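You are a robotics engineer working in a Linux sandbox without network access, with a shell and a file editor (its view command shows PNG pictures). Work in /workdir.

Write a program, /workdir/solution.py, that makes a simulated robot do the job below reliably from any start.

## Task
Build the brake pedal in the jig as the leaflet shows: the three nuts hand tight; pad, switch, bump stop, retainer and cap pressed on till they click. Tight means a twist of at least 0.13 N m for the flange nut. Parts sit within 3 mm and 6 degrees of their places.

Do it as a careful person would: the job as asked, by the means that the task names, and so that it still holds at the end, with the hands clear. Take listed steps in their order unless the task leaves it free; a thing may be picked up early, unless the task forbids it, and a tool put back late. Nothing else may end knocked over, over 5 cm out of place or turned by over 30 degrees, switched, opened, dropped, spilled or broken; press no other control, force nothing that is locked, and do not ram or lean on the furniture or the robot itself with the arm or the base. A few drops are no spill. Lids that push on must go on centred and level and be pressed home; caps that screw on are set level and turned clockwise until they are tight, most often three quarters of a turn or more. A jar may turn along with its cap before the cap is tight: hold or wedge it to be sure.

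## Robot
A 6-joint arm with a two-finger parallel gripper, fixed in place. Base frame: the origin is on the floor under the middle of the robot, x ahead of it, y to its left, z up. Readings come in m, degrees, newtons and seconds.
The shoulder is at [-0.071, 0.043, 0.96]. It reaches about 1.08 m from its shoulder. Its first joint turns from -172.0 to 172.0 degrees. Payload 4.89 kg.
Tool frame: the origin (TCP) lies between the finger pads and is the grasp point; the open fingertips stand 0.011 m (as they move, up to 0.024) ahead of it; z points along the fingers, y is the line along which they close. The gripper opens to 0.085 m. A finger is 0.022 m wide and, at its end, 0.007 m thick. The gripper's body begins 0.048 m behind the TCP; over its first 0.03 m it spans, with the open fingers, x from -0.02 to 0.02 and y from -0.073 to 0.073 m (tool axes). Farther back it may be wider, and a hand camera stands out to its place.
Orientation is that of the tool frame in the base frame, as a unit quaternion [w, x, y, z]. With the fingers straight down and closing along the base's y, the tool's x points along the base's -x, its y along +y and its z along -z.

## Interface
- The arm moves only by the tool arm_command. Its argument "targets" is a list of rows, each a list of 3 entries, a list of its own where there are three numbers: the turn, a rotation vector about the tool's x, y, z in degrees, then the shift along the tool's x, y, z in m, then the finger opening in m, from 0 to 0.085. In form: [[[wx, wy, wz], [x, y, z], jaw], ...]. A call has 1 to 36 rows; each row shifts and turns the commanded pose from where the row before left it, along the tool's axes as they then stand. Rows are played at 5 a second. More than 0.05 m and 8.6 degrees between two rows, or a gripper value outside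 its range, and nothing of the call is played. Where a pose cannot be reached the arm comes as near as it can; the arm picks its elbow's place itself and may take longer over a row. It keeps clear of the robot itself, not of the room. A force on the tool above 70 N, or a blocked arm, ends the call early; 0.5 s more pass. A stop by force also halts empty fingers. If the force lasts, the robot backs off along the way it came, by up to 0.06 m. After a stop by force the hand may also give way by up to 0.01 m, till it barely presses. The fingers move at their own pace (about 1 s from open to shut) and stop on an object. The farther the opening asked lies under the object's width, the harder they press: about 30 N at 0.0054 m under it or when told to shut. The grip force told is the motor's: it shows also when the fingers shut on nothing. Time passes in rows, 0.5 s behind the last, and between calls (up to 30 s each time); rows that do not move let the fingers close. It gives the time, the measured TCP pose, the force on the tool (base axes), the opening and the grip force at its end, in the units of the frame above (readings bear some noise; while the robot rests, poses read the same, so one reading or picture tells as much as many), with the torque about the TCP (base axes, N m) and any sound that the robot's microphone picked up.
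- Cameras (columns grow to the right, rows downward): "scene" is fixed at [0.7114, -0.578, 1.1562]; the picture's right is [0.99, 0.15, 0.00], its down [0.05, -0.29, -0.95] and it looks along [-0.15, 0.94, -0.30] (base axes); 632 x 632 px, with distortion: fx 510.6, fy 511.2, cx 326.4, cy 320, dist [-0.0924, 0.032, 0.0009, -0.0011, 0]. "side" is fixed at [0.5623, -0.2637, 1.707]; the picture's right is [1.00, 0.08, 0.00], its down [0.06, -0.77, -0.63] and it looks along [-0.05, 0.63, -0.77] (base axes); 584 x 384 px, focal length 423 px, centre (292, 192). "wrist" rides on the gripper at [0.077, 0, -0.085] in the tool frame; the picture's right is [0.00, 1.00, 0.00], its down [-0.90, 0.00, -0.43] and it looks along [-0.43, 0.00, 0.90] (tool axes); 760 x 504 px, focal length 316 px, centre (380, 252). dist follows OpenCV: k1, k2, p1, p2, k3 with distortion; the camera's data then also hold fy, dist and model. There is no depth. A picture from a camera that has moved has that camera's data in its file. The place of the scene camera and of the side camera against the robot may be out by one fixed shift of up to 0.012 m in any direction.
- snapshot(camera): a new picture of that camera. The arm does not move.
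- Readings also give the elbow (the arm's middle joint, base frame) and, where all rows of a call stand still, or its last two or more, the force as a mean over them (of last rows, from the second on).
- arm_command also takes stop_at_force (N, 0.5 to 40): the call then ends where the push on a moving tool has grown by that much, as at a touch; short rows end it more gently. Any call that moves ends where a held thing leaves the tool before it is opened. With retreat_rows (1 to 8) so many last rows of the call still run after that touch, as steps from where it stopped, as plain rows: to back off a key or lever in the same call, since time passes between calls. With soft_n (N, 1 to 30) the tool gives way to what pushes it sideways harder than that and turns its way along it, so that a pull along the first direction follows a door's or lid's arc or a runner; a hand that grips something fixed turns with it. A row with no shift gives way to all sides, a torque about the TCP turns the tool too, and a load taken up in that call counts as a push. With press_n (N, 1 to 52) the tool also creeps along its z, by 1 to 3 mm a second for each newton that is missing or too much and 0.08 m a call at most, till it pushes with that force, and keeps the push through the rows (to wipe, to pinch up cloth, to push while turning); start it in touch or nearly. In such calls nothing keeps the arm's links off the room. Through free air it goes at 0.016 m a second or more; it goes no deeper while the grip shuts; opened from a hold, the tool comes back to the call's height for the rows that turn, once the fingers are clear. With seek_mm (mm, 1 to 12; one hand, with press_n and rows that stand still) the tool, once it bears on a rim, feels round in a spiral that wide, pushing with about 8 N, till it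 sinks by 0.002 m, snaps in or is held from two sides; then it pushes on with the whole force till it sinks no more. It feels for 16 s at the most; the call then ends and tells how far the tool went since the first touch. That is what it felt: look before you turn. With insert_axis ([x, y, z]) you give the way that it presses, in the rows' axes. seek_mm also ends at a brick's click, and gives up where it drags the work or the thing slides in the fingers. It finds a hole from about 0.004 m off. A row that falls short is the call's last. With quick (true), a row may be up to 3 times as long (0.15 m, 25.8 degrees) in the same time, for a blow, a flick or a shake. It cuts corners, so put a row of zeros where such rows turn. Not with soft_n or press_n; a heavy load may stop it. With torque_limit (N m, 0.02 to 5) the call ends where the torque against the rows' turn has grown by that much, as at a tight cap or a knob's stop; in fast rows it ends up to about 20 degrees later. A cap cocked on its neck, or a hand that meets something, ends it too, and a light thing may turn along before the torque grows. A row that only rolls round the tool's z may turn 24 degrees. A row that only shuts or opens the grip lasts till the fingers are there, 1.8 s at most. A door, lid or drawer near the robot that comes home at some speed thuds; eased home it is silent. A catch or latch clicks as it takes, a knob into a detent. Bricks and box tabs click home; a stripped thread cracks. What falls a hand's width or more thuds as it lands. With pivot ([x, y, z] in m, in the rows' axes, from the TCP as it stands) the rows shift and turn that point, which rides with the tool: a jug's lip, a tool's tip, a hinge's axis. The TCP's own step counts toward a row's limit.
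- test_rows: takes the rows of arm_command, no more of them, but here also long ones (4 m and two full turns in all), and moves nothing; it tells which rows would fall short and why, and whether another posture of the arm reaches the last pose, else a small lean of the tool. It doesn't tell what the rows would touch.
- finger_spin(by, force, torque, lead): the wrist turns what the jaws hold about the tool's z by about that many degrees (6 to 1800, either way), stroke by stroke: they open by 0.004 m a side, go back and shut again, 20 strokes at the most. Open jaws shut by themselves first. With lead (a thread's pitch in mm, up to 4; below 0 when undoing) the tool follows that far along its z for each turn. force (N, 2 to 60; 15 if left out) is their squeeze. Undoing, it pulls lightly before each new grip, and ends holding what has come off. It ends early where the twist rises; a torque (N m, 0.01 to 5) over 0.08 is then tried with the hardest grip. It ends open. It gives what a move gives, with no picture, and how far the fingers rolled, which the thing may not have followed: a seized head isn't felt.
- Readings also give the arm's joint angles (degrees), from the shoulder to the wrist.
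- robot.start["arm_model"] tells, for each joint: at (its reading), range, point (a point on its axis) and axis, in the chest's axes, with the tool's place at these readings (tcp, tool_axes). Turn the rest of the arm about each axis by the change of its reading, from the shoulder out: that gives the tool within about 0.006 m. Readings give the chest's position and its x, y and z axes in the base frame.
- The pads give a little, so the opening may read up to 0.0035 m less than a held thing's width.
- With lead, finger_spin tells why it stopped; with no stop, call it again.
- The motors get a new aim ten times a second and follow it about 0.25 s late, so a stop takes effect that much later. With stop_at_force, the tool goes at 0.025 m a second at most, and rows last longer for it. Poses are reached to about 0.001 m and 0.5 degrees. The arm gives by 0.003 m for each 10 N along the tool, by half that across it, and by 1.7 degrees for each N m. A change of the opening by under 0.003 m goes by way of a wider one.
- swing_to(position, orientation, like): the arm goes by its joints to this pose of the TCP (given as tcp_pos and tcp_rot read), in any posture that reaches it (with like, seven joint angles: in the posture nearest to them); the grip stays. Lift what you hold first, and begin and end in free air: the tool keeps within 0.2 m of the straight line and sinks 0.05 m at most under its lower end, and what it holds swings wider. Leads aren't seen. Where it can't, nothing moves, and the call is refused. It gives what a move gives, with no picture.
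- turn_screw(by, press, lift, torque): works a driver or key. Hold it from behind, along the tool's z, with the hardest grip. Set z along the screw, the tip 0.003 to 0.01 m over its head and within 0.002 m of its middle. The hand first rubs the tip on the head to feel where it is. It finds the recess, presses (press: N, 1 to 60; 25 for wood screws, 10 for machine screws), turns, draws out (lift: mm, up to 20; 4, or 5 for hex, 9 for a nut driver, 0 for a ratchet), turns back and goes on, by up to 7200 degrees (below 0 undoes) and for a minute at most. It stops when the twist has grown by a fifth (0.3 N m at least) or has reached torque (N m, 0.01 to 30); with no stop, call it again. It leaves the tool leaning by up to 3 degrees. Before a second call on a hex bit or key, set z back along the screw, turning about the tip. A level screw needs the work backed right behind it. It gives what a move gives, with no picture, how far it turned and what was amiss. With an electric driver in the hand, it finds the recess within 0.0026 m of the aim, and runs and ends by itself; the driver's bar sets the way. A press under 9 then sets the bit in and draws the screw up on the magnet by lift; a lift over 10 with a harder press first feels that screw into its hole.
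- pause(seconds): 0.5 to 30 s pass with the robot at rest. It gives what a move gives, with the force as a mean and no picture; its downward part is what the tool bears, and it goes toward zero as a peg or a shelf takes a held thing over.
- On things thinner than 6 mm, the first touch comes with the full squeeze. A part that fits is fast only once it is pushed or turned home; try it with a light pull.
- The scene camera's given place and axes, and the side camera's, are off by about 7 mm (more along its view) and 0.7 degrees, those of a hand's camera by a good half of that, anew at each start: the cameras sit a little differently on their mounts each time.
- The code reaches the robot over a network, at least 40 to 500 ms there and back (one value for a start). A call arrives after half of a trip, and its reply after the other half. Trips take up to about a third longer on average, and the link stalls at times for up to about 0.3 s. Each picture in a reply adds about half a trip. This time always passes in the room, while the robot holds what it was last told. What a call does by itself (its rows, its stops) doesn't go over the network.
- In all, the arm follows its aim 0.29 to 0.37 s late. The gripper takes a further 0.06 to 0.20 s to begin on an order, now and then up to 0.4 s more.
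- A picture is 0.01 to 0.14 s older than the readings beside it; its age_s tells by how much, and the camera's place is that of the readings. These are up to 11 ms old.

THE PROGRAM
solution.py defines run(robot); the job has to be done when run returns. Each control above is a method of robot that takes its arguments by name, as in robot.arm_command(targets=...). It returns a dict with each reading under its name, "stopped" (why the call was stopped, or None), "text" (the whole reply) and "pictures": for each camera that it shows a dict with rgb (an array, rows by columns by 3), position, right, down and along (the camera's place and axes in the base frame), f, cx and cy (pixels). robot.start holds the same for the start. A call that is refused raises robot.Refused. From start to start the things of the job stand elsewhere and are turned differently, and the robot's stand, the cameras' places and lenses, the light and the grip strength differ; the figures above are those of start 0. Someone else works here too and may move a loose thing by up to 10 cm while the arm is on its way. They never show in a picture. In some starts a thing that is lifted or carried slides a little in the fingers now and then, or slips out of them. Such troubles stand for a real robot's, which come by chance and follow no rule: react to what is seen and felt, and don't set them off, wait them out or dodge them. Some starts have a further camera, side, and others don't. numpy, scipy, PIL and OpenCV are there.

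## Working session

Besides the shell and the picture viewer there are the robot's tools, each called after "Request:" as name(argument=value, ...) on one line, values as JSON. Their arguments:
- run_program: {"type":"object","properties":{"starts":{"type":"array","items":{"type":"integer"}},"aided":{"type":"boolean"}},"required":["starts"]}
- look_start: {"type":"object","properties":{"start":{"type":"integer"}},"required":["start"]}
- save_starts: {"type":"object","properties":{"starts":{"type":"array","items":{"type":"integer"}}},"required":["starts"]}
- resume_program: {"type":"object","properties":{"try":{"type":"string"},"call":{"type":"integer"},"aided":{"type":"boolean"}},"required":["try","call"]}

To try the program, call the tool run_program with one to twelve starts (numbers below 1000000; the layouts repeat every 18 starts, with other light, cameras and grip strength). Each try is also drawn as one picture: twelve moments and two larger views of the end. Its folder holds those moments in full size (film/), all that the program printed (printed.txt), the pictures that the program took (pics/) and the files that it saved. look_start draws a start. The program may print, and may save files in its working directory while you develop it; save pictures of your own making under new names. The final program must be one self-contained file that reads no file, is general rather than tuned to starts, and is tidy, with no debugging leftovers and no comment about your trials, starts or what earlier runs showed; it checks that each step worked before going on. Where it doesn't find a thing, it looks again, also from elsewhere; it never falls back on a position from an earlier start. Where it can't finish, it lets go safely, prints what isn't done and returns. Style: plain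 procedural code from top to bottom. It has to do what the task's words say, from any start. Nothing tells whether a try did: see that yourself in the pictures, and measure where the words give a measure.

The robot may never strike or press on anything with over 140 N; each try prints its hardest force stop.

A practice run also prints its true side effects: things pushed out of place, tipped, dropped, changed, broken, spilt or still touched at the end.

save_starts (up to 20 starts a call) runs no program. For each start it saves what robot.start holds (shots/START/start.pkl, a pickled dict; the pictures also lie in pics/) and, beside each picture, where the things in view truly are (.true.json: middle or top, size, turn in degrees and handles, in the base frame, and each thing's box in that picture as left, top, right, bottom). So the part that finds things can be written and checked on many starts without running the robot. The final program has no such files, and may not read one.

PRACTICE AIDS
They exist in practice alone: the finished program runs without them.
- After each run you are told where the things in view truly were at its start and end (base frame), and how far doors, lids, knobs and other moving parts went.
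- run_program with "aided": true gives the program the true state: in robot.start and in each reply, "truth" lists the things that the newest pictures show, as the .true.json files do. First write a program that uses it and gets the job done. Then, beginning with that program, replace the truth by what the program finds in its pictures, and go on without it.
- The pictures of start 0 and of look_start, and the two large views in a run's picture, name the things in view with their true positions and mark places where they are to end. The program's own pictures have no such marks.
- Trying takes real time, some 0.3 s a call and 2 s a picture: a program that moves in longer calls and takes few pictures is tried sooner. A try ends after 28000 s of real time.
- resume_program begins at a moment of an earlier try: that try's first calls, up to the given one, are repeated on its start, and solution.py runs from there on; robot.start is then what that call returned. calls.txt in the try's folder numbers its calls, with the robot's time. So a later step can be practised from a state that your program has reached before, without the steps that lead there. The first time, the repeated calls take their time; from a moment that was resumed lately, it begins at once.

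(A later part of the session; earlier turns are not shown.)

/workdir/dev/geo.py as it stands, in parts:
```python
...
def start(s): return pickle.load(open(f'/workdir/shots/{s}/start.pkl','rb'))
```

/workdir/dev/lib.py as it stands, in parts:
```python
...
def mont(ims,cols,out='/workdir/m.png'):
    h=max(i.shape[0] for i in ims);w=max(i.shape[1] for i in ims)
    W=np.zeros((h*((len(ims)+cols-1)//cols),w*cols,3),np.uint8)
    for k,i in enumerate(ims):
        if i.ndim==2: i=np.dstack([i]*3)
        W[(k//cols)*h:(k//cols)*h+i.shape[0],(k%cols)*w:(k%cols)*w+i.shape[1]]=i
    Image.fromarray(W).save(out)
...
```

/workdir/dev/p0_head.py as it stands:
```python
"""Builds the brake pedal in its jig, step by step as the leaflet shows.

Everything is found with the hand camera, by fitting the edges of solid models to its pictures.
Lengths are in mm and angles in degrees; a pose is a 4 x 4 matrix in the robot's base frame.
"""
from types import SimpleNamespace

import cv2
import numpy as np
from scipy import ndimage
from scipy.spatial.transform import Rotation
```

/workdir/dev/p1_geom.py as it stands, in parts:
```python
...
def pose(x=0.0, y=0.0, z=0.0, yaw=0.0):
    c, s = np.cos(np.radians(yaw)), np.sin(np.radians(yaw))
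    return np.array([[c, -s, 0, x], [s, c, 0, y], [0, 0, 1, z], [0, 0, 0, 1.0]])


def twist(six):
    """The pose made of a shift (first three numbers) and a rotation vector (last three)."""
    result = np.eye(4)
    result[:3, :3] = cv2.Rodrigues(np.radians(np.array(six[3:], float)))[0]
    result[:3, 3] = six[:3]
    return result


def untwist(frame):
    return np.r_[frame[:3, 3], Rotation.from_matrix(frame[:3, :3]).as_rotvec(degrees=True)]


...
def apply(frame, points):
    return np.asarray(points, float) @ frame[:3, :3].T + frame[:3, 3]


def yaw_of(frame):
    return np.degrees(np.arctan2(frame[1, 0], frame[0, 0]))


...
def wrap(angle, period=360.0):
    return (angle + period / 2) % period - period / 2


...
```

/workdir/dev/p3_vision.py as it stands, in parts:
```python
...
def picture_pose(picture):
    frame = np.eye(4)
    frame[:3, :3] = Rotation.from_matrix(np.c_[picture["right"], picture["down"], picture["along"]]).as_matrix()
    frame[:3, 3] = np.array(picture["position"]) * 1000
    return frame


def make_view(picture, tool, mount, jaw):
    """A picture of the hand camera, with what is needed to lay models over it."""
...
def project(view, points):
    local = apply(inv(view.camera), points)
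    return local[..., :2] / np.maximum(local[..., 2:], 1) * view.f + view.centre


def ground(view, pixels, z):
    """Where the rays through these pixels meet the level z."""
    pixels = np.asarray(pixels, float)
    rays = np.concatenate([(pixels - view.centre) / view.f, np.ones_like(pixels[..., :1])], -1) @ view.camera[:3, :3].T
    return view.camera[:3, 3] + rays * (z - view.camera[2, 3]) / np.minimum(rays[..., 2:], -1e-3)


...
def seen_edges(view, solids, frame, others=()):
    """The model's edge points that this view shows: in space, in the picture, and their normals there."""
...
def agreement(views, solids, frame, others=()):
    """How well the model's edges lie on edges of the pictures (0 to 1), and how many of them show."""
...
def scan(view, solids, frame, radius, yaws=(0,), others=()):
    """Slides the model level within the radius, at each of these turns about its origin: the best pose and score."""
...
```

View /workdir/m.png

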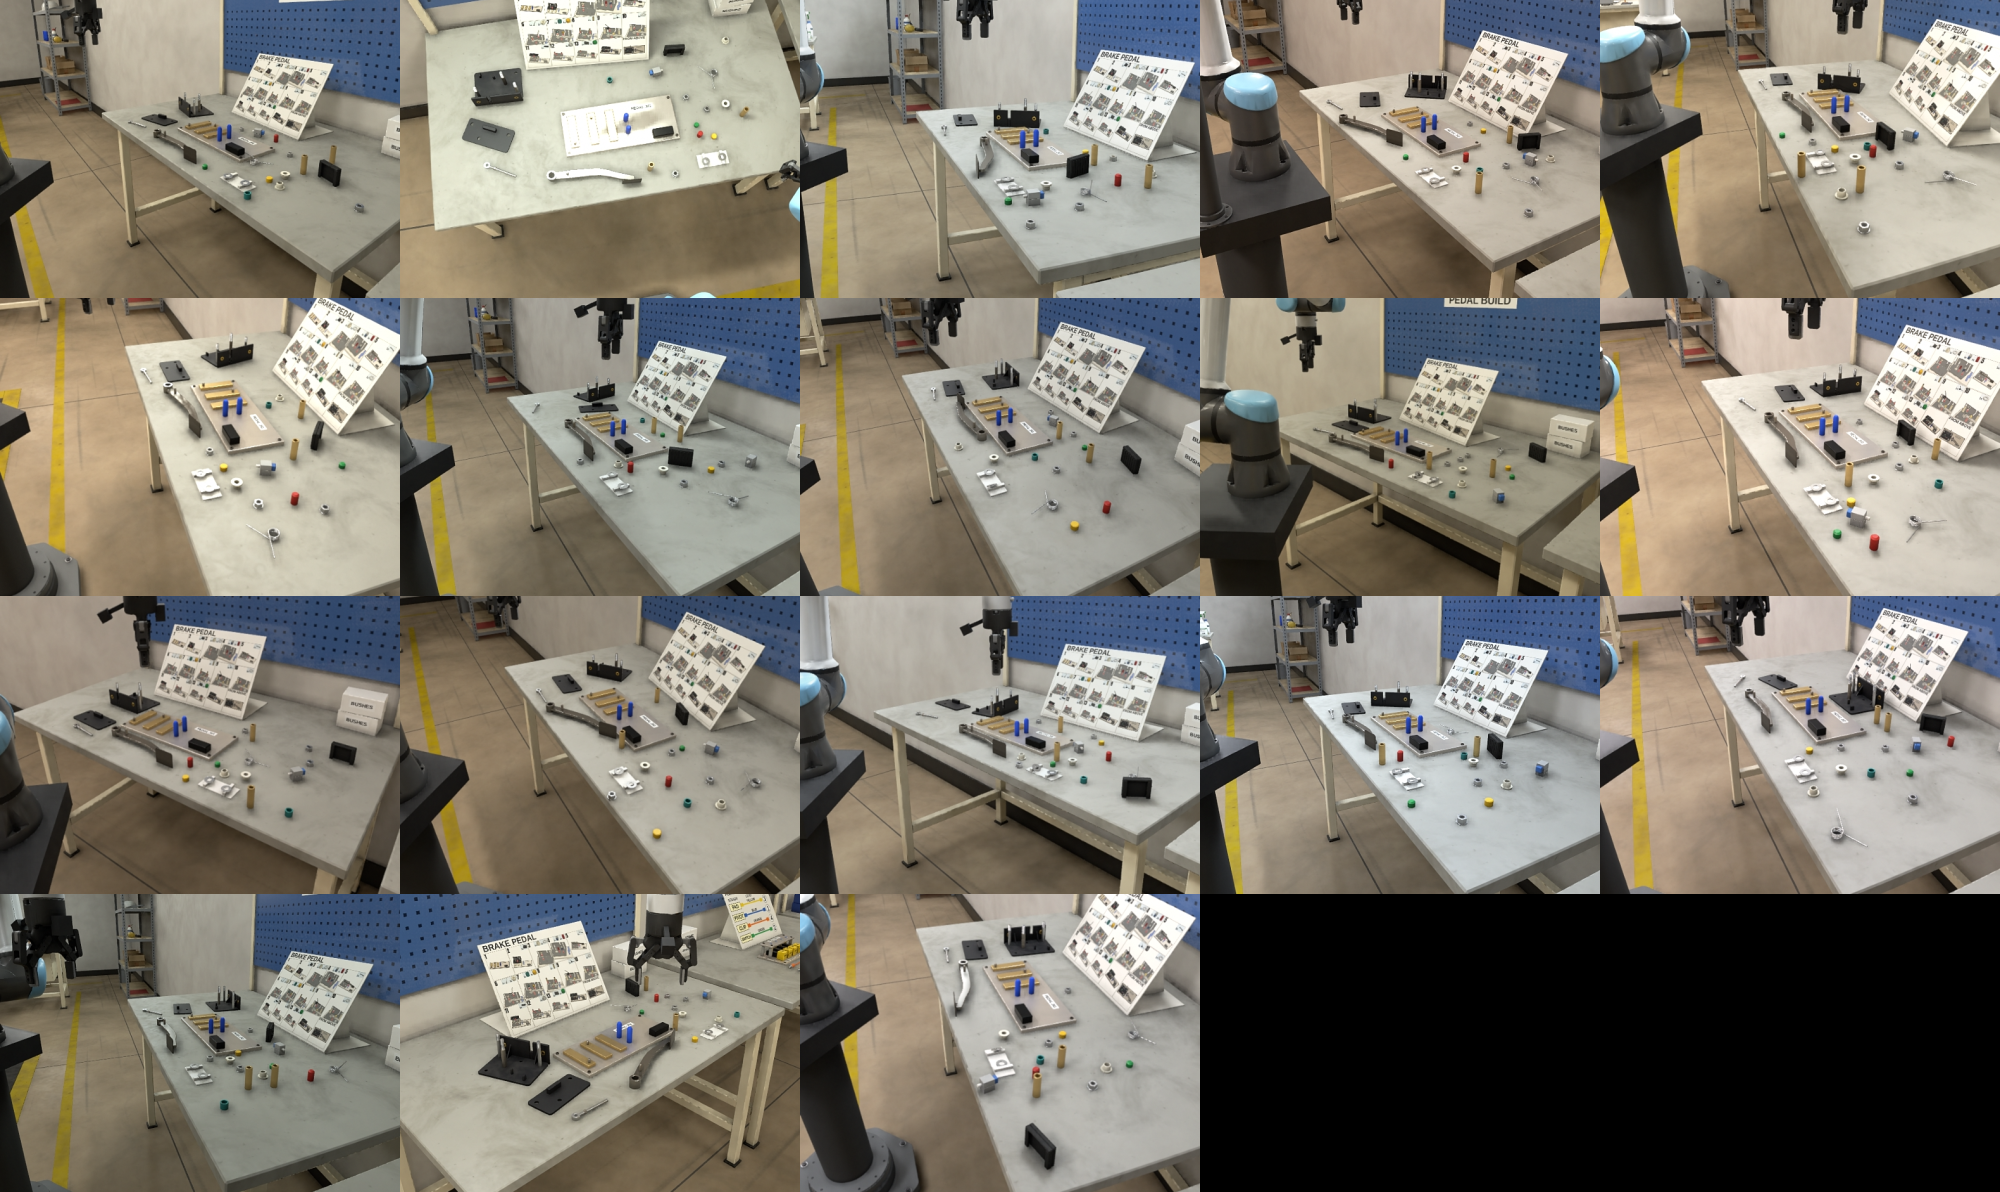

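```bash
cd /workdir/dev; cat > p4_motion.py <<'E'


# ---------------------------------------------------------------- moving the arm

SHOULDER = np.array([60.0, 0.0, 960.0])    # where the arm's first two axes meet
OPEN = 85.0


class Trouble(Exception):
    """A step did not go as it should."""


def arm_posture(tool):
    """For a tool pose: the first joint's angle, the wrist's roll, the arm's stretch and the wrist's three joints."""
    centre = tool[:3, 3] - 242 * tool[:3, 2]
    x, y, _ = centre - SHOULDER
    swing = np.arctan2(y, x) - np.arcsin(134 / max(np.hypot(x, y), 135))
    side = np.array([-np.sin(swing), np.cos(swing), 0])
    link = np.cross(tool[:3, 2], side)
    link /= np.linalg.norm(link)
    joints = np.array([centre, centre - 100 * link, centre - 100 * link - 134 * side])
    roll = np.degrees(np.arctan2(link @ tool[:3, 1], -link @ tool[:3, 0]))
    return np.degrees(swing), roll, np.linalg.norm(joints[2] - SHOULDER), joints


def reachable(tool):
    _, roll, stretch, _ = arm_posture(tool)
    return abs(roll) < 168 and 200 < stretch < 805


def outward(point):
    """The level direction from the arm's foot to a point."""
    return np.r_[point[:2] - SHOULDER[:2], 0] / np.hypot(*(point[:2] - SHOULDER[:2]))


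def turned_about(point, turn):
    return pose(*point) @ twist([0, 0, 0, *turn]) @ pose(*-np.asarray(point))


def leaned_into_reach(tool, point):
    """The tool pose, leaned outward about the point as far as the arm needs."""
    for lean in range(0, 60, 3):
        leaned = turned_about(point, lean * np.cross(outward(point), [0, 0, 1])) @ tool
        if arm_posture(leaned)[2] < 795:
            break
    return leaned


def to_polar(tool):
    """A tool pose as radius, bearing, height, lean (two numbers) and a yaw that never crosses the wrist's stop."""
    x, y, _ = tool[:3, 3] - SHOULDER
    axis = np.cross([0, 0, -1], tool[:3, 2])
    lean = axis / max(np.linalg.norm(axis), 1e-9) * np.degrees(np.arccos(np.clip(-tool[2, 2], -1, 1)))
    swing, roll, _, _ = arm_posture(tool)
    yaw = yaw_of(twist([0, 0, 0, *-lean]) @ tool @ DOWN)
    return np.array([np.hypot(x, y), np.arctan2(y, x), tool[2, 3], *lean[:2], swing - roll + wrap(yaw - swing + roll)])


def from_polar(polar):
    radius, bearing, z, lean_x, lean_y, yaw = polar
    x, y = SHOULDER[:2] + radius * np.array([np.cos(bearing), np.sin(bearing)])
    return twist([x, y, z, lean_x, lean_y, 0]) @ pose(yaw=yaw) @ DOWN


def path(start, goal, step=45.0):
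    """Tool poses from start to goal, each one row from the last, setting off and arriving gently."""
    a, b = to_polar(start), to_polar(goal)
    change = b - a
    length = np.linalg.norm([change[0], change[1] * max(a[0], b[0]), change[2]])
    count = int(np.ceil(max(length / step, (np.hypot(*change[3:5]) + abs(change[5])) / min(8.0, step / 4), 1)))
    speeds = np.ones(count) if count < 3 else np.r_[0.3, 0.7, np.ones(count - 1), 0.7, 0.3]
    return [from_polar(a + change * share) for share in np.cumsum(speeds) / speeds.sum()]


def take_reading(rig, reply):
    w, x, y, z = reply["tcp_rot"]
    rig.tool = np.eye(4)
    rig.tool[:3, :3] = Rotation.from_quat([x, y, z, w]).as_matrix()
    rig.tool[:3, 3] = np.array(reply["tcp_pos"]) * 1000
    rig.width = reply["grip_width"] * 1000
    rig.force = np.array(reply["wrist_force"])
    rig.reply = reply
    return reply


def play(rig, frames, **options):
    """Moves the tool through these poses; gives the reason if that was cut short."""
    steps = [untwist(inv(a) @ b) for a, b in zip([rig.tool, *frames], frames)]
    rows = [[step[3:].tolist(), (step[:3] / 1000).tolist(), rig.jaw / 1000] for step in steps]
    for first in range(0, len(rows), 36):
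        stopped = take_reading(rig, rig.robot.arm_command(targets=rows[first:first + 36], **options))["stopped"]
        if stopped:
            return stopped
    return None


def move(rig, *goals, step=45.0):
    """A free move through the goals, which nothing should stop."""
    frames = []
    for goal in goals:
        frames += path(frames[-1] if frames else rig.tool, goal, step)
    stopped = play(rig, frames)
    if stopped:
        raise Trouble(f"a free move was stopped: {stopped}")


def settle(rig, goal, within=0.4):
    """Works the tool onto the goal as closely as the arm allows."""
    for _ in range(4):
        off = untwist(inv(rig.tool) @ goal)
        if np.linalg.norm(off[:3]) < within and np.linalg.norm(off[3:]) < within:
            break
        move(rig, goal)


def set_jaw(rig, opening):
    rig.jaw = float(np.clip(opening, 0, OPEN))
    play(rig, [rig.tool])


def look(rig):
    """A new view of the hand camera."""
    picture = rig.robot.snapshot(camera="wrist")["pictures"]["wrist"]
    return make_view(picture, pose(*rig.bias) @ picture_pose(picture) @ inv(CAMERA), rig.mount, rig.width)


def looking_at(point, yaw, distance, lean=(0, 0)):
    """The tool pose in which the camera has the point in the clear part of its picture."""
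    tool = twist([*point, *lean, 0]) @ pose(yaw=yaw) @ DOWN @ pose(0.15 * distance - 77, 0, 85 - distance)
    return leaned_into_reach(tool, np.asarray(point, float))


def make_rig(robot):
    """The record of the robot's state and of all that it knows about the bench."""
    rig = SimpleNamespace(robot=robot, mount=CAMERA, jaw=OPEN)
    take_reading(rig, robot.start)
    rig.bias = (rig.tool - picture_pose(robot.start["pictures"]["wrist"]) @ inv(CAMERA))[:3, 3]
    return rig
E
cat > build.py <<'E'
import sys,glob
# usage: build.py [tail.py ...]  -> /workdir/solution.py
src=''.join(open(f).read() for f in sorted(glob.glob('/workdir/dev/p[0-9]_*.py')))
for t in sys.argv[1:]: src+='\n\n'+open('/workdir/dev/'+t).read()
compile(src,'solution.py','exec')
open('/workdir/solution.py','w').write(src)
print(len(src.splitlines()),'lines')
E
cat > t_first.py <<'E'
import pickle,time
def run(robot):
    rig=make_rig(robot)
    a=to_polar(rig.tool)
    bearing=a[1]
    goal=from_polar([590,bearing,1200,0,0,np.degrees(bearing)])
    move(rig,goal)
    print((rig.tool-goal)[:3,3].round(1),arm_posture(rig.tool)[:3],rig.reply['joint angles'])
    v=look(rig)
    pickle.dump((v.rgb,v.tool,v.jaw,v.f,v.centre),open('first.pkl','wb'))
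E
python build.py t_first.py
```

```text
590 lines
```

Request:
run_program(starts=[0,1,2,3,5,8,9,14,15,16], aided=true)

```text
start 0: the program ran to its end; ended at 4 s after 2 calls; force stops 0; side effects: none; picture: runs/007_start0/film.png
truly, at the start (base frame, m): pedal housing middle [0.414, 0.863, 0.786], turned 121.0 degrees; bare pedal arm middle [0.433, 0.414, 0.763], turned -39.0 degrees; thrust washer middle [0.633, 0.215, 0.753], turned -43.0 degrees; flanged bush middle [0.77, 0.19, 0.748], turned 48.0 degrees; spacer tube middle [0.935, 0.369, 0.768], turned -79.0 degrees; thrust washer middle [0.681, 0.182, 0.753], turned -45.0 degrees; flanged bush middle [0.786, 0.247, 0.748], turned -53.0 degrees; spacer tube middle [0.84, 0.285, 0.768], turned -38.0 degrees; push rod middle [0.214, 0.629, 0.745], turned -120.0 degrees; spring sleeve middle [0.69, 0.13, 0.748], turned 46.0 degrees; return spring middle [0.712, 0.348, 0.748], turned -4.0 degrees; housing cover middle [0.285, 0.704, 0.751], turned -32.0 degrees; ribbed pad middle [0.903, 0.249, 0.765], turned 122.0 degrees; rod retainer middle [0.744, 0.222, 0.746], turned -158.0 degrees; bump stop middle [0.772, 0.524, 0.754], turned 81.0 degrees; stop lamp switch middle [0.708, 0.568, 0.755], turned 72.0 degrees
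truly, at the end (base frame, m): pedal housing middle [0.414, 0.863, 0.786], turned 121.0 degrees; bare pedal arm middle [0.433, 0.414, 0.763], turned -39.0 degrees; thrust washer middle [0.633, 0.215, 0.753], turned -43.0 degrees; flanged bush middle [0.77, 0.19, 0.748], turned 48.0 degrees; spacer tube middle [0.935, 0.369, 0.768], turned -79.0 degrees; thrust washer middle [0.681, 0.182, 0.753], turned -45.0 degrees; flanged bush middle [0.786, 0.247, 0.748], turned -53.0 degrees; spacer tube middle [0.84, 0.285, 0.768], turned -38.0 degrees; push rod middle [0.214, 0.629, 0.745], turned -120.0 degrees; spring sleeve middle [0.69, 0.13, 0.748], turned 46.0 degrees; return spring middle [0.712, 0.348, 0.748], turned -4.0 degrees; housing cover middle [0.285, 0.704, 0.751], turned -32.0 degrees; ribbed pad middle [0.903, 0.249, 0.765], turned 122.0 degrees; rod retainer middle [0.744, 0.222, 0.746], turned -158.0 degrees; bump stop middle [0.772, 0.524, 0.754], turned 81.0 degrees; stop lamp switch middle [0.708, 0.568, 0.755], turned 72.0 degrees
[-1.2  0.4 -0.3] (np.float64(73.4910351833856), np.float64(-13.022787502526889), np.float64(676.2291663441338)) [73.5, 12.0, 0.0, 68.3, 80.4, 89.8, -13.0]

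start 1: the program ran to its end; ended at 3 s after 2 calls; force stops 0; side effects: none; picture: runs/007_start1/film.png
truly, at the start (base frame, m): pedal housing middle [0.389, 0.993, 0.786], turned 132.0 degrees; bare pedal arm middle [0.323, 0.549, 0.763], turned -49.0 degrees; thrust washer middle [0.567, 0.288, 0.753], turned -37.0 degrees; flanged bush middle [0.986, 0.456, 0.748], turned -44.0 degrees; spacer tube middle [0.448, 0.421, 0.768], turned -116.0 degrees; thrust washer middle [0.61, 0.252, 0.753], turned -45.0 degrees; flanged bush middle [0.774, 0.336, 0.748], turned -26.0 degrees; spacer tube middle [0.777, 0.27, 0.768], turned 58.0 degrees; push rod middle [0.169, 0.804, 0.745], turned -165.0 degrees; spring sleeve middle [0.623, 0.7, 0.748], turned 75.0 degrees; return spring middle [0.832, 0.439, 0.747], turned 86.0 degrees; housing cover middle [0.238, 0.91, 0.751], turned -72.0 degrees; ribbed pad middle [0.837, 0.581, 0.765], turned 129.0 degrees; rod retainer middle [0.656, 0.309, 0.746], turned 44.0 degrees; bump stop middle [0.633, 0.351, 0.754], turned -170.0 degrees; stop lamp switch middle [0.736, 0.587, 0.755], turned -129.0 degrees
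truly, at the end (base frame, m): pedal housing middle [0.389, 0.993, 0.786], turned 132.0 degrees; bare pedal arm middle [0.323, 0.549, 0.763], turned -49.0 degrees; thrust washer middle [0.567, 0.288, 0.753], turned -37.0 degrees; flanged bush middle [0.986, 0.456, 0.748], turned -44.0 degrees; spacer tube middle [0.448, 0.421, 0.768], turned -116.0 degrees; thrust washer middle [0.61, 0.252, 0.753], turned -45.0 degrees; flanged bush middle [0.774, 0.336, 0.748], turned -26.0 degrees; spacer tube middle [0.777, 0.27, 0.768], turned 58.0 degrees; push rod middle [0.169, 0.804, 0.745], turned -165.0 degrees; spring sleeve middle [0.623, 0.7, 0.748], turned 75.0 degrees; return spring middle [0.832, 0.439, 0.747], turned 86.0 degrees; housing cover middle [0.238, 0.91, 0.751], turned -72.0 degrees; ribbed pad middle [0.837, 0.581, 0.765], turned 129.0 degrees; rod retainer middle [0.656, 0.309, 0.746], turned 44.0 degrees; bump stop middle [0.633, 0.351, 0.754], turned -170.0 degrees; stop lamp switch middle [0.736, 0.587, 0.755], turned -129.0 degrees
[-0.1  1.   0. ] (np.float64(-6.613035609003791), np.float64(-12.686697819785623), np.float64(675.468310136532)) [-6.6, 11.8, 0.0, 68.5, 80.5, 89.9, -12.7]

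start 2: the program ran to its end; ended at 3 s after 2 calls; force stops 0; side effects: none; picture: runs/007_start2/film.png
truly, at the start (base frame, m): 
truly, at the end (base frame, m): 
[ 1.4 -0.6  0.4] (np.float64(27.01180002745224), np.float64(-13.483091528412713), np.float64(676.6073202829466)) [27.0, 12.0, 0.0, 68.2, 80.3, 89.9, -13.5]

start 3: the program ran to its end; ended at 3 s after 2 calls; force stops 0; side effects: none; picture: runs/007_start3/film.png
truly, at the start (base frame, m): pedal housing middle [0.823, 0.424, 0.786], turned -39.0 degrees; bare pedal arm middle [0.454, 0.178, 0.763], turned -64.0 degrees; thrust washer middle [0.46, -0.145, 0.753], turned -90.0 degrees; flanged bush middle [0.813, -0.262, 0.748], turned 30.0 degrees; spacer tube middle [0.524, -0.293, 0.768], turned 103.0 degrees; thrust washer middle [0.45, -0.205, 0.753], turned -98.0 degrees; flanged bush middle [0.535, -0.183, 0.748], turned -104.0 degrees; spacer tube middle [0.795, -0.106, 0.768], turned -11.0 degrees; push rod middle [0.446, 0.47, 0.745], turned -173.0 degrees; spring sleeve middle [0.588, -0.217, 0.748], turned -69.0 degrees; return spring middle [0.66, -0.329, 0.747], turned 117.0 degrees; housing cover middle [0.59, 0.467, 0.751], turned -115.0 degrees; ribbed pad middle [0.815, -0.169, 0.765], turned 159.0 degrees; rod retainer middle [0.773, -0.005, 0.746], turned 51.0 degrees; bump stop middle [0.599, -0.14, 0.754], turned -148.0 degrees; stop lamp switch middle [0.749, -0.246, 0.755], turned -165.0 degrees
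truly, at the end (base frame, m): pedal housing middle [0.823, 0.424, 0.786], turned -39.0 degrees; bare pedal arm middle [0.454, 0.178, 0.763], turned -64.0 degrees; thrust washer middle [0.46, -0.145, 0.753], turned -90.0 degrees; flanged bush middle [0.813, -0.262, 0.748], turned 30.0 degrees; spacer tube middle [0.524, -0.293, 0.768], turned 103.0 degrees; thrust washer middle [0.45, -0.205, 0.753], turned -98.0 degrees; flanged bush middle [0.535, -0.183, 0.748], turned -104.0 degrees; spacer tube middle [0.795, -0.106, 0.768], turned -11.0 degrees; push rod middle [0.446, 0.47, 0.745], turned -173.0 degrees; spring sleeve middle [0.588, -0.217, 0.748], turned -69.0 degrees; return spring middle [0.66, -0.329, 0.747], turned 117.0 degrees; housing cover middle [0.59, 0.467, 0.751], turned -115.0 degrees; ribbed pad middle [0.815, -0.169, 0.765], turned 159.0 degrees; rod retainer middle [0.773, -0.005, 0.746], turned 51.0 degrees; bump stop middle [0.599, -0.14, 0.754], turned -148.0 degrees; stop lamp switch middle [0.749, -0.246, 0.755], turned -165.0 degrees
[1.1 0.9 0.5] (np.float64(23.26111036565407), np.float64(-13.21027255758451), np.float64(677.807945580138)) [23.2, 12.2, 0.0, 67.9, 80.1, 90.0, -13.3]

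start 5: the program ran to its end; ended at 3 s after 2 calls; force stops 0; side effects: none; picture: runs/007_start5/film.png
truly, at the start (base frame, m): 
truly, at the end (base frame, m): 
[ 0.5 -0.4 -0.5] (np.float64(46.33992164813964), np.float64(-12.9934772761118), np.float64(676.2358551258916)) [46.3, 11.9, 0.0, 68.4, 80.4, 90.1, -13.0]

start 8: the program ran to its end; ended at 5 s after 2 calls; force stops 0; side effects: none; picture: runs/007_start8/film.png
truly, at the start (base frame, m): pedal housing middle [0.273, 0.828, 0.786], turned 140.0 degrees; bare pedal arm middle [0.256, 0.41, 0.763], turned -36.0 degrees; thrust washer middle [0.464, 0.18, 0.752], turned -50.0 degrees; flanged bush middle [0.585, 0.127, 0.748], turned -135.0 degrees; spacer tube middle [0.501, 0.253, 0.768], turned 16.0 degrees; thrust washer middle [0.507, 0.147, 0.753], turned -47.0 degrees; flanged bush middle [0.601, 0.221, 0.748], turned -46.0 degrees; spacer tube middle [0.687, 0.194, 0.768], turned 112.0 degrees; push rod middle [0.105, 0.612, 0.745], turned -120.0 degrees; spring sleeve middle [0.549, 0.061, 0.748], turned 45.0 degrees; return spring middle [0.775, 0.385, 0.747], turned -127.0 degrees; housing cover middle [0.201, 0.684, 0.751], turned -43.0 degrees; ribbed pad middle [0.871, 0.338, 0.765], turned -65.0 degrees; rod retainer middle [0.748, 0.246, 0.746], turned -152.0 degrees; bump stop middle [0.381, 0.258, 0.754], turned -180.0 degrees; stop lamp switch middle [0.668, 0.039, 0.755], turned 13.0 degrees
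truly, at the end (base frame, m): pedal housing middle [0.273, 0.828, 0.786], turned 140.0 degrees; bare pedal arm middle [0.256, 0.41, 0.763], turned -36.0 degrees; thrust washer middle [0.464, 0.18, 0.752], turned -50.0 degrees; flanged bush middle [0.585, 0.127, 0.748], turned -135.0 degrees; spacer tube middle [0.501, 0.253, 0.768], turned 16.0 degrees; thrust washer middle [0.507, 0.147, 0.753], turned -47.0 degrees; flanged bush middle [0.601, 0.221, 0.748], turned -46.0 degrees; spacer tube middle [0.687, 0.194, 0.768], turned 112.0 degrees; push rod middle [0.105, 0.612, 0.745], turned -120.0 degrees; spring sleeve middle [0.549, 0.061, 0.748], turned 45.0 degrees; return spring middle [0.775, 0.385, 0.747], turned -127.0 degrees; housing cover middle [0.201, 0.684, 0.751], turned -43.0 degrees; ribbed pad middle [0.871, 0.338, 0.765], turned -65.0 degrees; rod retainer middle [0.748, 0.246, 0.746], turned -152.0 degrees; bump stop middle [0.381, 0.258, 0.754], turned -180.0 degrees; stop lamp switch middle [0.668, 0.039, 0.755], turned 13.0 degrees
[-0.4 -0.8 -0.8] (np.float64(77.06133722846243), np.float64(-12.85788546554581), np.float64(674.5476655206929)) [77.0, 11.7, 0.0, 68.8, 80.7, 90.1, -12.9]

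start 9: the program ran to its end; ended at 2 s after 2 calls; force stops 0; side effects: none; picture: runs/007_start9/film.png
truly, at the start (base frame, m): pedal housing middle [0.397, 0.915, 0.786], turned -136.0 degrees; bare pedal arm middle [0.37, 0.458, 0.763], turned -43.0 degrees; thrust washer middle [0.534, 0.258, 0.753], turned -45.0 degrees; flanged bush middle [0.727, 0.468, 0.748], turned 65.0 degrees; spacer tube middle [0.594, 0.309, 0.768], turned -46.0 degrees; thrust washer middle [0.576, 0.222, 0.753], turned -47.0 degrees; flanged bush middle [0.646, 0.336, 0.748], turned -50.0 degrees; spacer tube middle [0.778, 0.502, 0.768], turned 127.0 degrees; push rod middle [0.166, 0.649, 0.745], turned -126.0 degrees; spring sleeve middle [0.791, 0.372, 0.748], turned -84.0 degrees; return spring middle [0.765, 0.205, 0.747], turned -109.0 degrees; housing cover middle [0.254, 0.806, 0.751], turned -54.0 degrees; ribbed pad middle [0.694, 0.581, 0.765], turned 128.0 degrees; rod retainer middle [0.616, 0.24, 0.746], turned -118.0 degrees; bump stop middle [0.685, 0.13, 0.754], turned -6.0 degrees; stop lamp switch middle [0.643, 0.187, 0.755], turned -97.0 degrees
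truly, at the end (base frame, m): pedal housing middle [0.397, 0.915, 0.786], turned -136.0 degrees; bare pedal arm middle [0.37, 0.458, 0.763], turned -43.0 degrees; thrust washer middle [0.534, 0.258, 0.753], turned -45.0 degrees; flanged bush middle [0.727, 0.468, 0.748], turned 65.0 degrees; spacer tube middle [0.594, 0.309, 0.768], turned -46.0 degrees; thrust washer middle [0.576, 0.222, 0.753], turned -47.0 degrees; flanged bush middle [0.646, 0.336, 0.748], turned -50.0 degrees; spacer tube middle [0.778, 0.502, 0.768], turned 127.0 degrees; push rod middle [0.166, 0.649, 0.745], turned -126.0 degrees; spring sleeve middle [0.791, 0.372, 0.748], turned -84.0 degrees; return spring middle [0.765, 0.205, 0.747], turned -109.0 degrees; housing cover middle [0.254, 0.806, 0.751], turned -54.0 degrees; ribbed pad middle [0.694, 0.581, 0.765], turned 128.0 degrees; rod retainer middle [0.616, 0.24, 0.746], turned -118.0 degrees; bump stop middle [0.685, 0.13, 0.754], turned -6.0 degrees; stop lamp switch middle [0.643, 0.187, 0.755], turned -97.0 degrees
[-0.2  1.3 -0.7] (np.float64(9.698192410142141), np.float64(-12.899093685899748), np.float64(675.5913233225243)) [9.7, 11.9, 0.0, 68.5, 80.5, 89.9, -12.9]

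start 14: the program ran to its end; ended at 3 s after 2 calls; force stops 0; side effects: none; picture: runs/007_start14/film.png
truly, at the start (base frame, m): pedal housing middle [0.575, 0.672, 0.786], turned -45.0 degrees; bare pedal arm middle [0.314, 0.488, 0.763], turned -40.0 degrees; thrust washer middle [0.538, 0.266, 0.753], turned -43.0 degrees; flanged bush middle [0.614, 0.165, 0.748], turned 89.0 degrees; spacer tube middle [0.711, 0.511, 0.768], turned -59.0 degrees; thrust washer middle [0.575, 0.217, 0.753], turned -45.0 degrees; flanged bush middle [0.648, 0.261, 0.748], turned -40.0 degrees; spacer tube middle [0.674, 0.549, 0.768], turned 101.0 degrees; push rod middle [0.118, 0.694, 0.745], turned -167.0 degrees; spring sleeve middle [0.715, 0.277, 0.748], turned -120.0 degrees; return spring middle [0.714, 0.081, 0.747], turned -18.0 degrees; housing cover middle [0.255, 0.744, 0.751], turned -29.0 degrees; ribbed pad middle [0.833, 0.555, 0.765], turned 178.0 degrees; rod retainer middle [0.547, 0.318, 0.746], turned -174.0 degrees; bump stop middle [0.887, 0.491, 0.754], turned 67.0 degrees; stop lamp switch middle [0.799, 0.437, 0.755], turned 16.0 degrees
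truly, at the end (base frame, m): pedal housing middle [0.575, 0.672, 0.786], turned -45.0 degrees; bare pedal arm middle [0.314, 0.488, 0.763], turned -40.0 degrees; thrust washer middle [0.538, 0.266, 0.753], turned -43.0 degrees; flanged bush middle [0.614, 0.165, 0.748], turned 89.0 degrees; spacer tube middle [0.711, 0.511, 0.768], turned -59.0 degrees; thrust washer middle [0.575, 0.217, 0.753], turned -45.0 degrees; flanged bush middle [0.648, 0.261, 0.748], turned -40.0 degrees; spacer tube middle [0.674, 0.549, 0.768], turned 101.0 degrees; push rod middle [0.118, 0.694, 0.745], turned -167.0 degrees; spring sleeve middle [0.715, 0.277, 0.748], turned -120.0 degrees; return spring middle [0.714, 0.081, 0.747], turned -18.0 degrees; housing cover middle [0.255, 0.744, 0.751], turned -29.0 degrees; ribbed pad middle [0.833, 0.555, 0.765], turned 178.0 degrees; rod retainer middle [0.547, 0.318, 0.746], turned -174.0 degrees; bump stop middle [0.887, 0.491, 0.754], turned 67.0 degrees; stop lamp switch middle [0.799, 0.437, 0.755], turned 16.0 degrees
[-0.9  1.8 -0.1] (np.float64(15.534175233625145), np.float64(-12.844187763436977), np.float64(675.9384809007001)) [15.5, 11.9, 0.0, 68.5, 80.5, 90.0, -12.9]

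start 15: the program ran to its end; ended at 4 s after 2 calls; force stops 0; side effects: none; picture: runs/007_start15/film.png
truly, at the start (base frame, m): pedal housing middle [0.465, 0.853, 0.786], turned -50.0 degrees; bare pedal arm middle [0.441, 0.41, 0.763], turned -41.0 degrees; thrust washer middle [0.64, 0.223, 0.753], turned -45.0 degrees; flanged bush middle [0.815, 0.261, 0.748], turned 62.0 degrees; spacer tube middle [0.851, 0.226, 0.768], turned -122.0 degrees; thrust washer middle [0.682, 0.185, 0.753], turned -54.0 degrees; flanged bush middle [0.711, 0.302, 0.748], turned -37.0 degrees; spacer tube middle [0.797, 0.192, 0.768], turned -93.0 degrees; push rod middle [0.236, 0.624, 0.745], turned -100.0 degrees; spring sleeve middle [0.776, 0.093, 0.748], turned -120.0 degrees; return spring middle [1.005, 0.368, 0.747], turned -63.0 degrees; housing cover middle [0.322, 0.731, 0.751], turned 122.0 degrees; ribbed pad middle [0.766, 0.534, 0.765], turned 96.0 degrees; rod retainer middle [0.713, 0.364, 0.746], turned 147.0 degrees; bump stop middle [0.929, 0.294, 0.754], turned -83.0 degrees; stop lamp switch middle [0.821, 0.429, 0.755], turned -132.0 degrees
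truly, at the end (base frame, m): pedal housing middle [0.465, 0.853, 0.786], turned -50.0 degrees; bare pedal arm middle [0.441, 0.41, 0.763], turned -41.0 degrees; thrust washer middle [0.64, 0.223, 0.753], turned -45.0 degrees; flanged bush middle [0.815, 0.261, 0.748], turned 62.0 degrees; spacer tube middle [0.851, 0.226, 0.768], turned -122.0 degrees; thrust washer middle [0.682, 0.185, 0.753], turned -54.0 degrees; flanged bush middle [0.711, 0.302, 0.748], turned -37.0 degrees; spacer tube middle [0.797, 0.192, 0.768], turned -93.0 degrees; push rod middle [0.236, 0.624, 0.745], turned -100.0 degrees; spring sleeve middle [0.776, 0.093, 0.748], turned -120.0 degrees; return spring middle [1.005, 0.368, 0.747], turned -63.0 degrees; housing cover middle [0.322, 0.731, 0.751], turned 122.0 degrees; ribbed pad middle [0.766, 0.534, 0.765], turned 96.0 degrees; rod retainer middle [0.713, 0.364, 0.746], turned 147.0 degrees; bump stop middle [0.929, 0.294, 0.754], turned -83.0 degrees; stop lamp switch middle [0.821, 0.429, 0.755], turned -132.0 degrees
[-0.1 -0.7 -0.1] (np.float64(-15.162730776718137), np.float64(-13.21475300918087), np.float64(675.353721485633)) [-15.2, 11.9, 0.0, 68.5, 80.5, 89.9, -13.3]

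start 16: the program ran to its end; ended at 4 s after 2 calls; force stops 0; side effects: none; picture: runs/007_start16/film.png
truly, at the start (base frame, m): pedal housing middle [0.371, 0.865, 0.786], turned -110.0 degrees; bare pedal arm middle [0.412, 0.481, 0.763], turned -20.0 degrees; thrust washer middle [0.573, 0.295, 0.753], turned -50.0 degrees; flanged bush middle [0.674, 0.242, 0.748], turned -159.0 degrees; spacer tube middle [0.608, 0.395, 0.768], turned -115.0 degrees; thrust washer middle [0.614, 0.25, 0.753], turned -39.0 degrees; flanged bush middle [0.701, 0.359, 0.748], turned -69.0 degrees; spacer tube middle [0.929, 0.465, 0.768], turned 82.0 degrees; push rod middle [0.192, 0.649, 0.745], turned -137.0 degrees; spring sleeve middle [0.708, 0.172, 0.748], turned 37.0 degrees; return spring middle [0.773, 0.548, 0.747], turned -48.0 degrees; housing cover middle [0.256, 0.728, 0.751], turned -35.0 degrees; ribbed pad middle [0.897, 0.52, 0.765], turned -147.0 degrees; rod retainer middle [0.535, 0.344, 0.746], turned 36.0 degrees; bump stop middle [0.827, 0.435, 0.754], turned -147.0 degrees; stop lamp switch middle [0.863, 0.245, 0.755], turned -129.0 degrees
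truly, at the end (base frame, m): pedal housing middle [0.371, 0.865, 0.786], turned -110.0 degrees; bare pedal arm middle [0.412, 0.481, 0.763], turned -20.0 degrees; thrust washer middle [0.573, 0.295, 0.753], turned -50.0 degrees; flanged bush middle [0.674, 0.242, 0.748], turned -159.0 degrees; spacer tube middle [0.608, 0.395, 0.768], turned -115.0 degrees; thrust washer middle [0.614, 0.25, 0.753], turned -39.0 degrees; flanged bush middle [0.701, 0.359, 0.748], turned -69.0 degrees; spacer tube middle [0.929, 0.465, 0.768], turned 82.0 degrees; push rod middle [0.192, 0.649, 0.745], turned -137.0 degrees; spring sleeve middle [0.708, 0.172, 0.748], turned 37.0 degrees; return spring middle [0.773, 0.548, 0.747], turned -48.0 degrees; housing cover middle [0.256, 0.728, 0.751], turned -35.0 degrees; ribbed pad middle [0.897, 0.52, 0.765], turned -147.0 degrees; rod retainer middle [0.535, 0.344, 0.746], turned 36.0 degrees; bump stop middle [0.827, 0.435, 0.754], turned -147.0 degrees; stop lamp switch middle [0.863, 0.245, 0.755], turned -129.0 degrees
[-0.   0.4  0.8] (np.float64(57.282582720904635), np.float64(-12.926506945314593), np.float64(678.1693885638924)) [57.3, 12.2, 0.0, 67.8, 79.8, 90.1, -12.9]
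```

```bash
ls /workdir/runs
```

```text
002_start1
003_start4
004_start4
005_start4
006_start2
007_start0
007_start1
007_start14
007_start15
007_start16
007_start2
007_start3
007_start5
007_start8
007_start9
```

```bash
cd /workdir; cat >> dev/lib.py <<'E'
def ldview(path,mount=None):
    rgb,tool,jaw,f,c=pickle.load(open(path,'rb'))[:5]
    return make_view(dict(rgb=rgb,f=f,cx=c[0],cy=c[1]),tool,CAMERA if mount is None else mount,jaw)
E
python - <<'E'
import sys; sys.path.insert(0,'dev')
from lib import *
ims=[ldview(f'runs/007_start{s}/first.pkl').rgb[:380] for s in (0,1,3,8,14,15)]
mont(ims,2)
E
```

```text
(no output)
```

View /workdir/m.png

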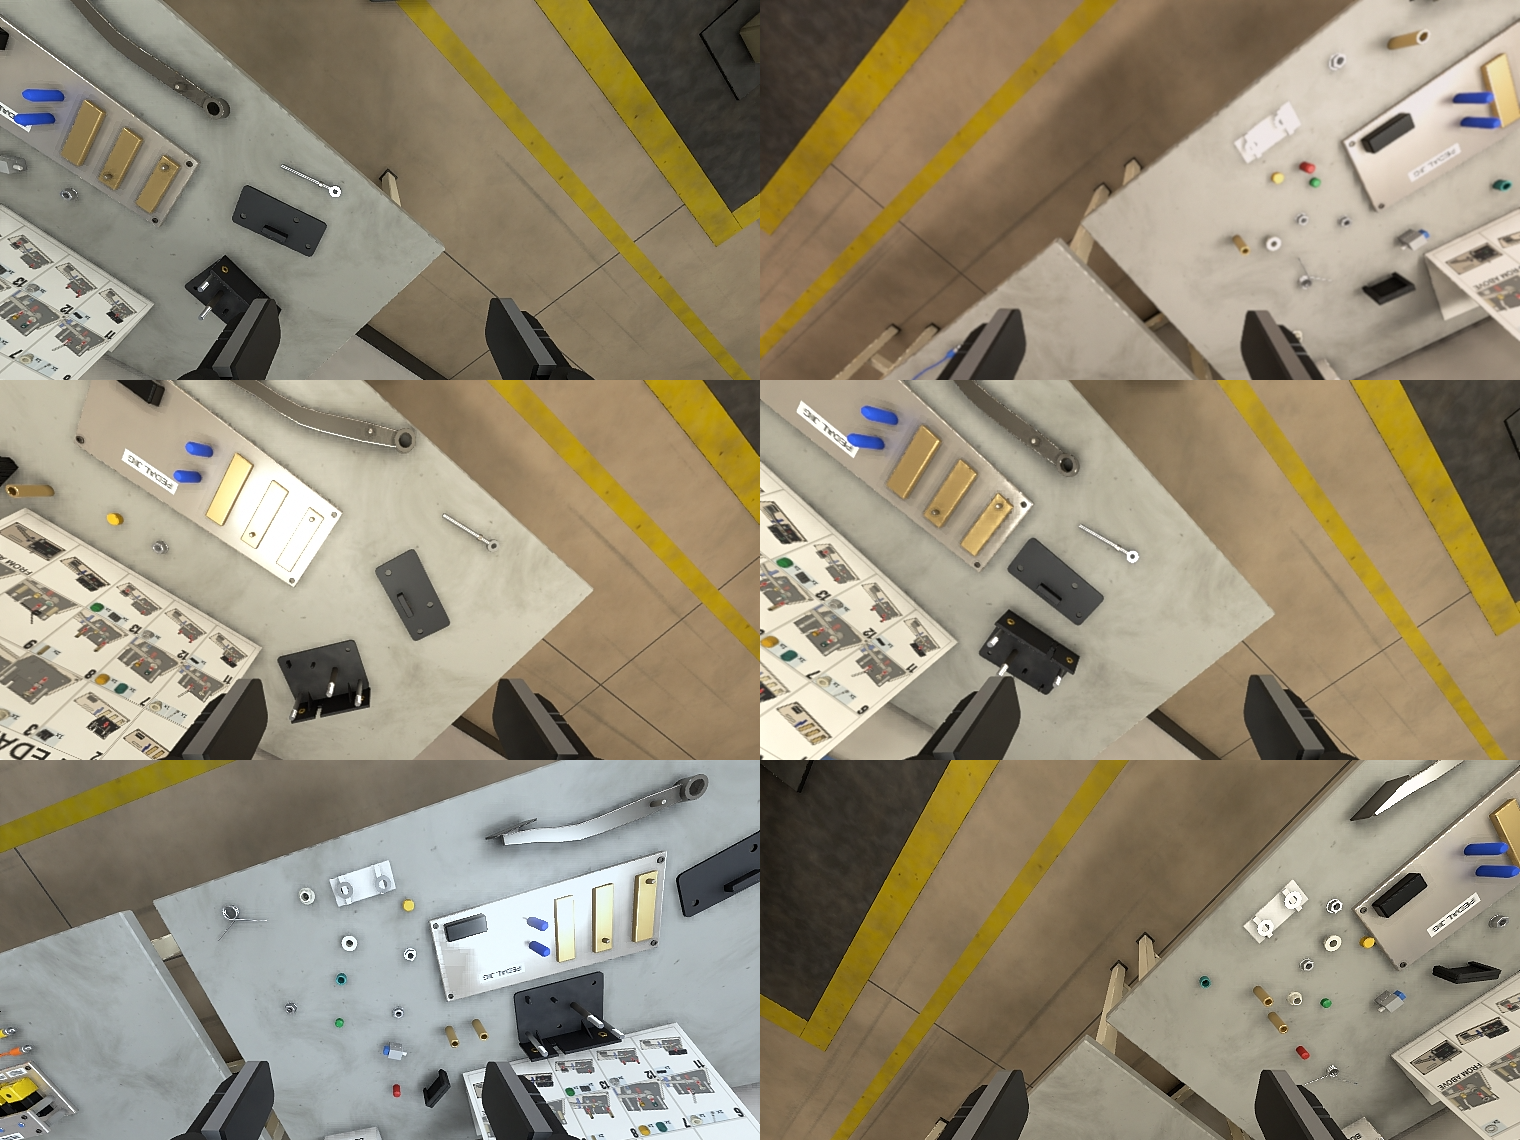

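```bash
cd /workdir/dev; sed -i 's/^from scipy import ndimage$/from scipy import ndimage, optimize/' p0_head.py; cat > p5_find.py <<'E'


# ---------------------------------------------------------------- finding the jig

BENCH = 740.0    # about where the bench top is; the views of the jig tell it exactly
LEVEL = (20, 20, 0.01, 0.01, 0.01, 10)    # how a thing that stands on the bench may be off


def blobs(mask, smallest, largest=np.inf):
    """The pixels of each patch of a mask, largest patch first."""
    count, labels, stats, _ = cv2.connectedComponentsWithStats(mask.astype(np.uint8))
    order = [k for k in 1 + np.argsort(-stats[1:, 4]) if smallest <= stats[k, 4] <= largest]
    return [np.argwhere(labels == k)[:, ::-1] for k in order]


def jig_in(view):
    """The jig's pose in a view from high up, found by its blue posts, and how well it fits."""
    red, green, blue = np.moveaxis(view.rgb.astype(float), 2, 0)
    posts = blobs((blue > 1.7 * green + 10) & (blue > 2.0 * red + 10), 25, 2500)[:5]
    about_posts = pose(-137, 0, 0)
    model = [SimpleNamespace(**{**vars(solid), "at": about_posts @ solid.at}) for solid in JIG]
    best, best_score = None, 0.0
    for pixels in posts:
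        x, y, _ = ground(view, pixels.mean(0), BENCH + 37)
        if np.hypot(x, y) < 1200:
            frame, _ = scan(view, model, pose(x, y, BENCH), 36, range(0, 360, 5))
            frame = fit([view], model, frame, (20, 20, 10, 0.01, 0.01, 10)) @ about_posts
            score, count = agreement([view], JIG, frame)
            if count > 200 and score > best_score:
                best, best_score = frame, score
    return best, best_score


def find_jig(rig):
    """Looks round from high up till the jig shows, then from right above it."""
    first = np.degrees(to_polar(rig.tool)[1])
    for radius in (600, 480, 700):
        for bearing in sorted(np.clip(first + np.array([0, -35, 35, -70, 70, -105, 105]), -120, 140),
                              key=lambda angle: abs(angle - first)):
            move(rig, from_polar([radius, np.radians(bearing), 1200, 0, 0, bearing]))
            jig, score = jig_in(look(rig))
            if score > 0.25:
                move(rig, looking_at(apply(jig, [115, 60, 0]), yaw_of(jig) + 90, 520))
                view = look(rig)
                jig, score = jig_in(view)
                if score > 0.35:
                    return jig, view
    raise Trouble("the jig was not found")


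def calibrate(rig, jig):
    """Views the jig from several sides to learn its pose and how the camera sits on the hand."""
    views, targets, start = [], [], jig
    stations = [(60, 90, 260, (0, 0)), (150, 0, 210, (0, -20)), (170, -90, 220, (22, 0)), (50, 180, 210, (0, 20)),
                (30, 90, 185, (0, 0))]
    for x, yaw, distance, lean in stations:
        move(rig, looking_at(apply(jig, [x, 0, 15]), yaw_of(jig) + yaw, distance, jig[:2, :2] @ lean))
        view = look(rig)
        seen, _ = scan(view, JIG, jig, 16, (-2, -1, 0, 1, 2))
        seen = fit([view], JIG, seen, (10, 10, 10, 2, 2, 2), blurs=(3.5, 2.5, 1.5, 1.0, 0.7, 0.7))
        if agreement([view], JIG, seen)[0] < 0.3:
            continue
        points, pixels, _ = seen_edges(view, JIG, seen)
        views.append(view)
        targets.append((apply(inv(seen), points[::8]), pixels[::8]))

        def misfit(unknowns):
            errors = [unknowns / [20, 20, 20, 5, 5, 5, 5, 0.7, 0.7, 0.7]]
            for each, (model_points, found) in zip(views, targets):
                each.camera = each.tool @ CAMERA @ twist(unknowns[4:])
                errors.append((project(each, apply(start @ pose(*unknowns[:4]), model_points)) - found).ravel())
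            return np.concatenate(errors)

        solution = optimize.least_squares(misfit, np.zeros(10))
        jig, rig.mount = start @ pose(*solution.x[:4]), CAMERA @ twist(solution.x[4:])
    if len(views) < 4:
        raise Trouble("the jig was not seen well enough")
    return jig
E
cd ..; python - <<'E'
import sys; sys.path.insert(0,'dev')
from lib import *
ims=[]
for s in (0,1,2,3,5,8,9,14,15,16):
    v=ldview(f'runs/007_start{s}/first.pkl');t=time.time()
    j,sc=jig_in(v);print(s,None if j is None else (j[:3,3].round(1),round(yaw_of(j),1)),round(sc,2),round(time.time()-t,1))
E
```

```text
0 (array([491.4, 587.4, 736.7]), np.float64(-44.6)) 0.7 2.2
1 (array([434.1, 653.6, 736. ]), np.float64(-45.5)) 0.61 1.6
2 None 0.0 0.0
3 (array([614.8, 214.5, 740. ]), np.float64(-90.2)) 0.75 2.1
5 (array([532.3, 554.6, 740.1]), np.float64(-45.3)) 0.75 2.2
8 (array([323. , 544.6, 743.1]), np.float64(-44.6)) 0.69 2.2
9 (array([383.4, 625.5, 745.5]), np.float64(-45.1)) 0.78 2.6
14 (array([388.9, 621.5, 734. ]), np.float64(-45.2)) 0.77 1.0
15 (array([492.2, 584.8, 744.4]), np.float64(-45.2)) 0.76 1.6
16 (array([424.9, 658.9, 740.4]), np.float64(-44.7)) 0.72 2.1
```

```bash
cd /workdir; python - <<'E'
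import sys; sys.path.insert(0,'dev')
from lib import *
ims=[]
for s in (0,1,2,3,5,8,9,14,15,16):
    v=ldview(f'runs/007_start{s}/first.pkl')
    r,g,b=np.moveaxis(v.rgb.astype(float),2,0)
    q=(b+5)/(np.maximum(r,g)+5)
    q=cv2.GaussianBlur(q,(0,0),2); q[b<60]=0
    y,x=np.unravel_index(q[:280].argmax(),q[:280].shape);print(s,x,y,v.rgb[y,x],q[y,x].round(2))
mont([ldview(f'runs/007_start2/first.pkl').rgb],1)
E
```

```text
0 30 119 [ 37  72 185] 2.43
1 729 123 [ 43  66 155] 2.24
2 426 215 [117 142 248] 1.6
3 185 96 [ 48  80 190] 2.25
5 226 225 [ 41  70 170] 2.27
8 106 61 [ 43  77 187] 2.33
9 596 171 [ 59  81 184] 2.13
14 543 190 [ 55  80 185] 2.11
15 742 111 [ 30  53 136] 2.36
16 232 226 [ 51  88 211] 2.32
```

View /workdir/m.png

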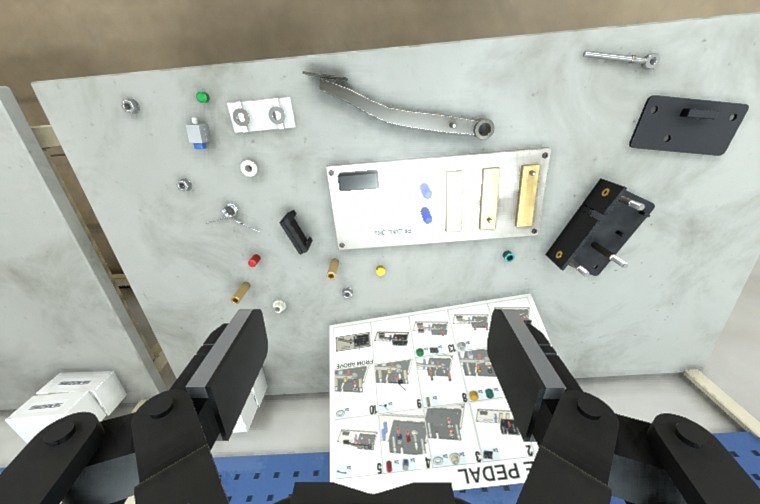

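```bash
cd /workdir/dev; python - <<'E'
s=open('p5_find.py').read()
s=s.replace('''    posts = blobs((blue > 1.7 * green + 10) & (blue > 2.0 * red + 10), 25, 2500)[:5]
''','''    patches = blobs(0.75 * blue > np.maximum(red, green) + 5, 25, 2500)
    places = [ground(view, pixels.mean(0), BENCH + 37) for pixels in patches]
''')
s=s.replace('''    for pixels in posts:
        x, y, _ = ground(view, pixels.mean(0), BENCH + 37)
        if np.hypot(x, y) < 1200:
            frame, _ = scan(view, model, pose(x, y, BENCH), 36, range(0, 360, 5))
            frame = fit([view], model, frame, (20, 20, 10, 0.01, 0.01, 10)) @ about_posts
            score, count = agreement([view], JIG, frame)
            if count > 200 and score > best_score:
                best, best_score = frame, score
''','''    for x, y, _ in [place for place in places if np.hypot(*place[:2]) < 1050][:6]:
        frame, _ = scan(view, model, pose(x, y, BENCH), 36, range(0, 360, 5))
        frame = fit([view], model, frame, (20, 20, 10, 0.01, 0.01, 10)) @ about_posts
        score, count = agreement([view], JIG, frame)
        if count > 200 and score > best_score:
            best, best_score = frame, score
''')
open('p5_find.py','w').write(s)
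E
cat > t_survey.py <<'E'
import pickle,time
_look=look
LOG=[]
def look(rig):
    v=_look(rig);LOG.append((v.rgb,v.tool,v.jaw,v.f,v.centre,rig.tool));return v
def run(robot):
    rig=make_rig(robot)
    jig,view=find_jig(rig)
    n0=len(LOG)
    jig=calibrate(rig,jig)
    print('jig',jig[:3,3].round(2),round(yaw_of(jig),2),untwist(inv(CAMERA)@rig.mount).round(2),n0)
    for x,y,yaw,d in [(-170,-80,90,330),(-170,160,90,330),(200,160,90,330),(520,160,90,330),(520,-80,90,330),(200,-80,90,330),
                      (-150,40,180,340),(100,40,180,340),(350,40,180,340),(560,40,180,340)]:
        move(rig,looking_at(apply(jig,[x,y,0]),yaw_of(jig)+yaw,d))
        look(rig)
    pickle.dump(dict(log=LOG,n0=n0,jig=jig,mount=rig.mount),open('survey.pkl','wb'))
E
python build.py t_survey.py
```

```text
673 lines
```

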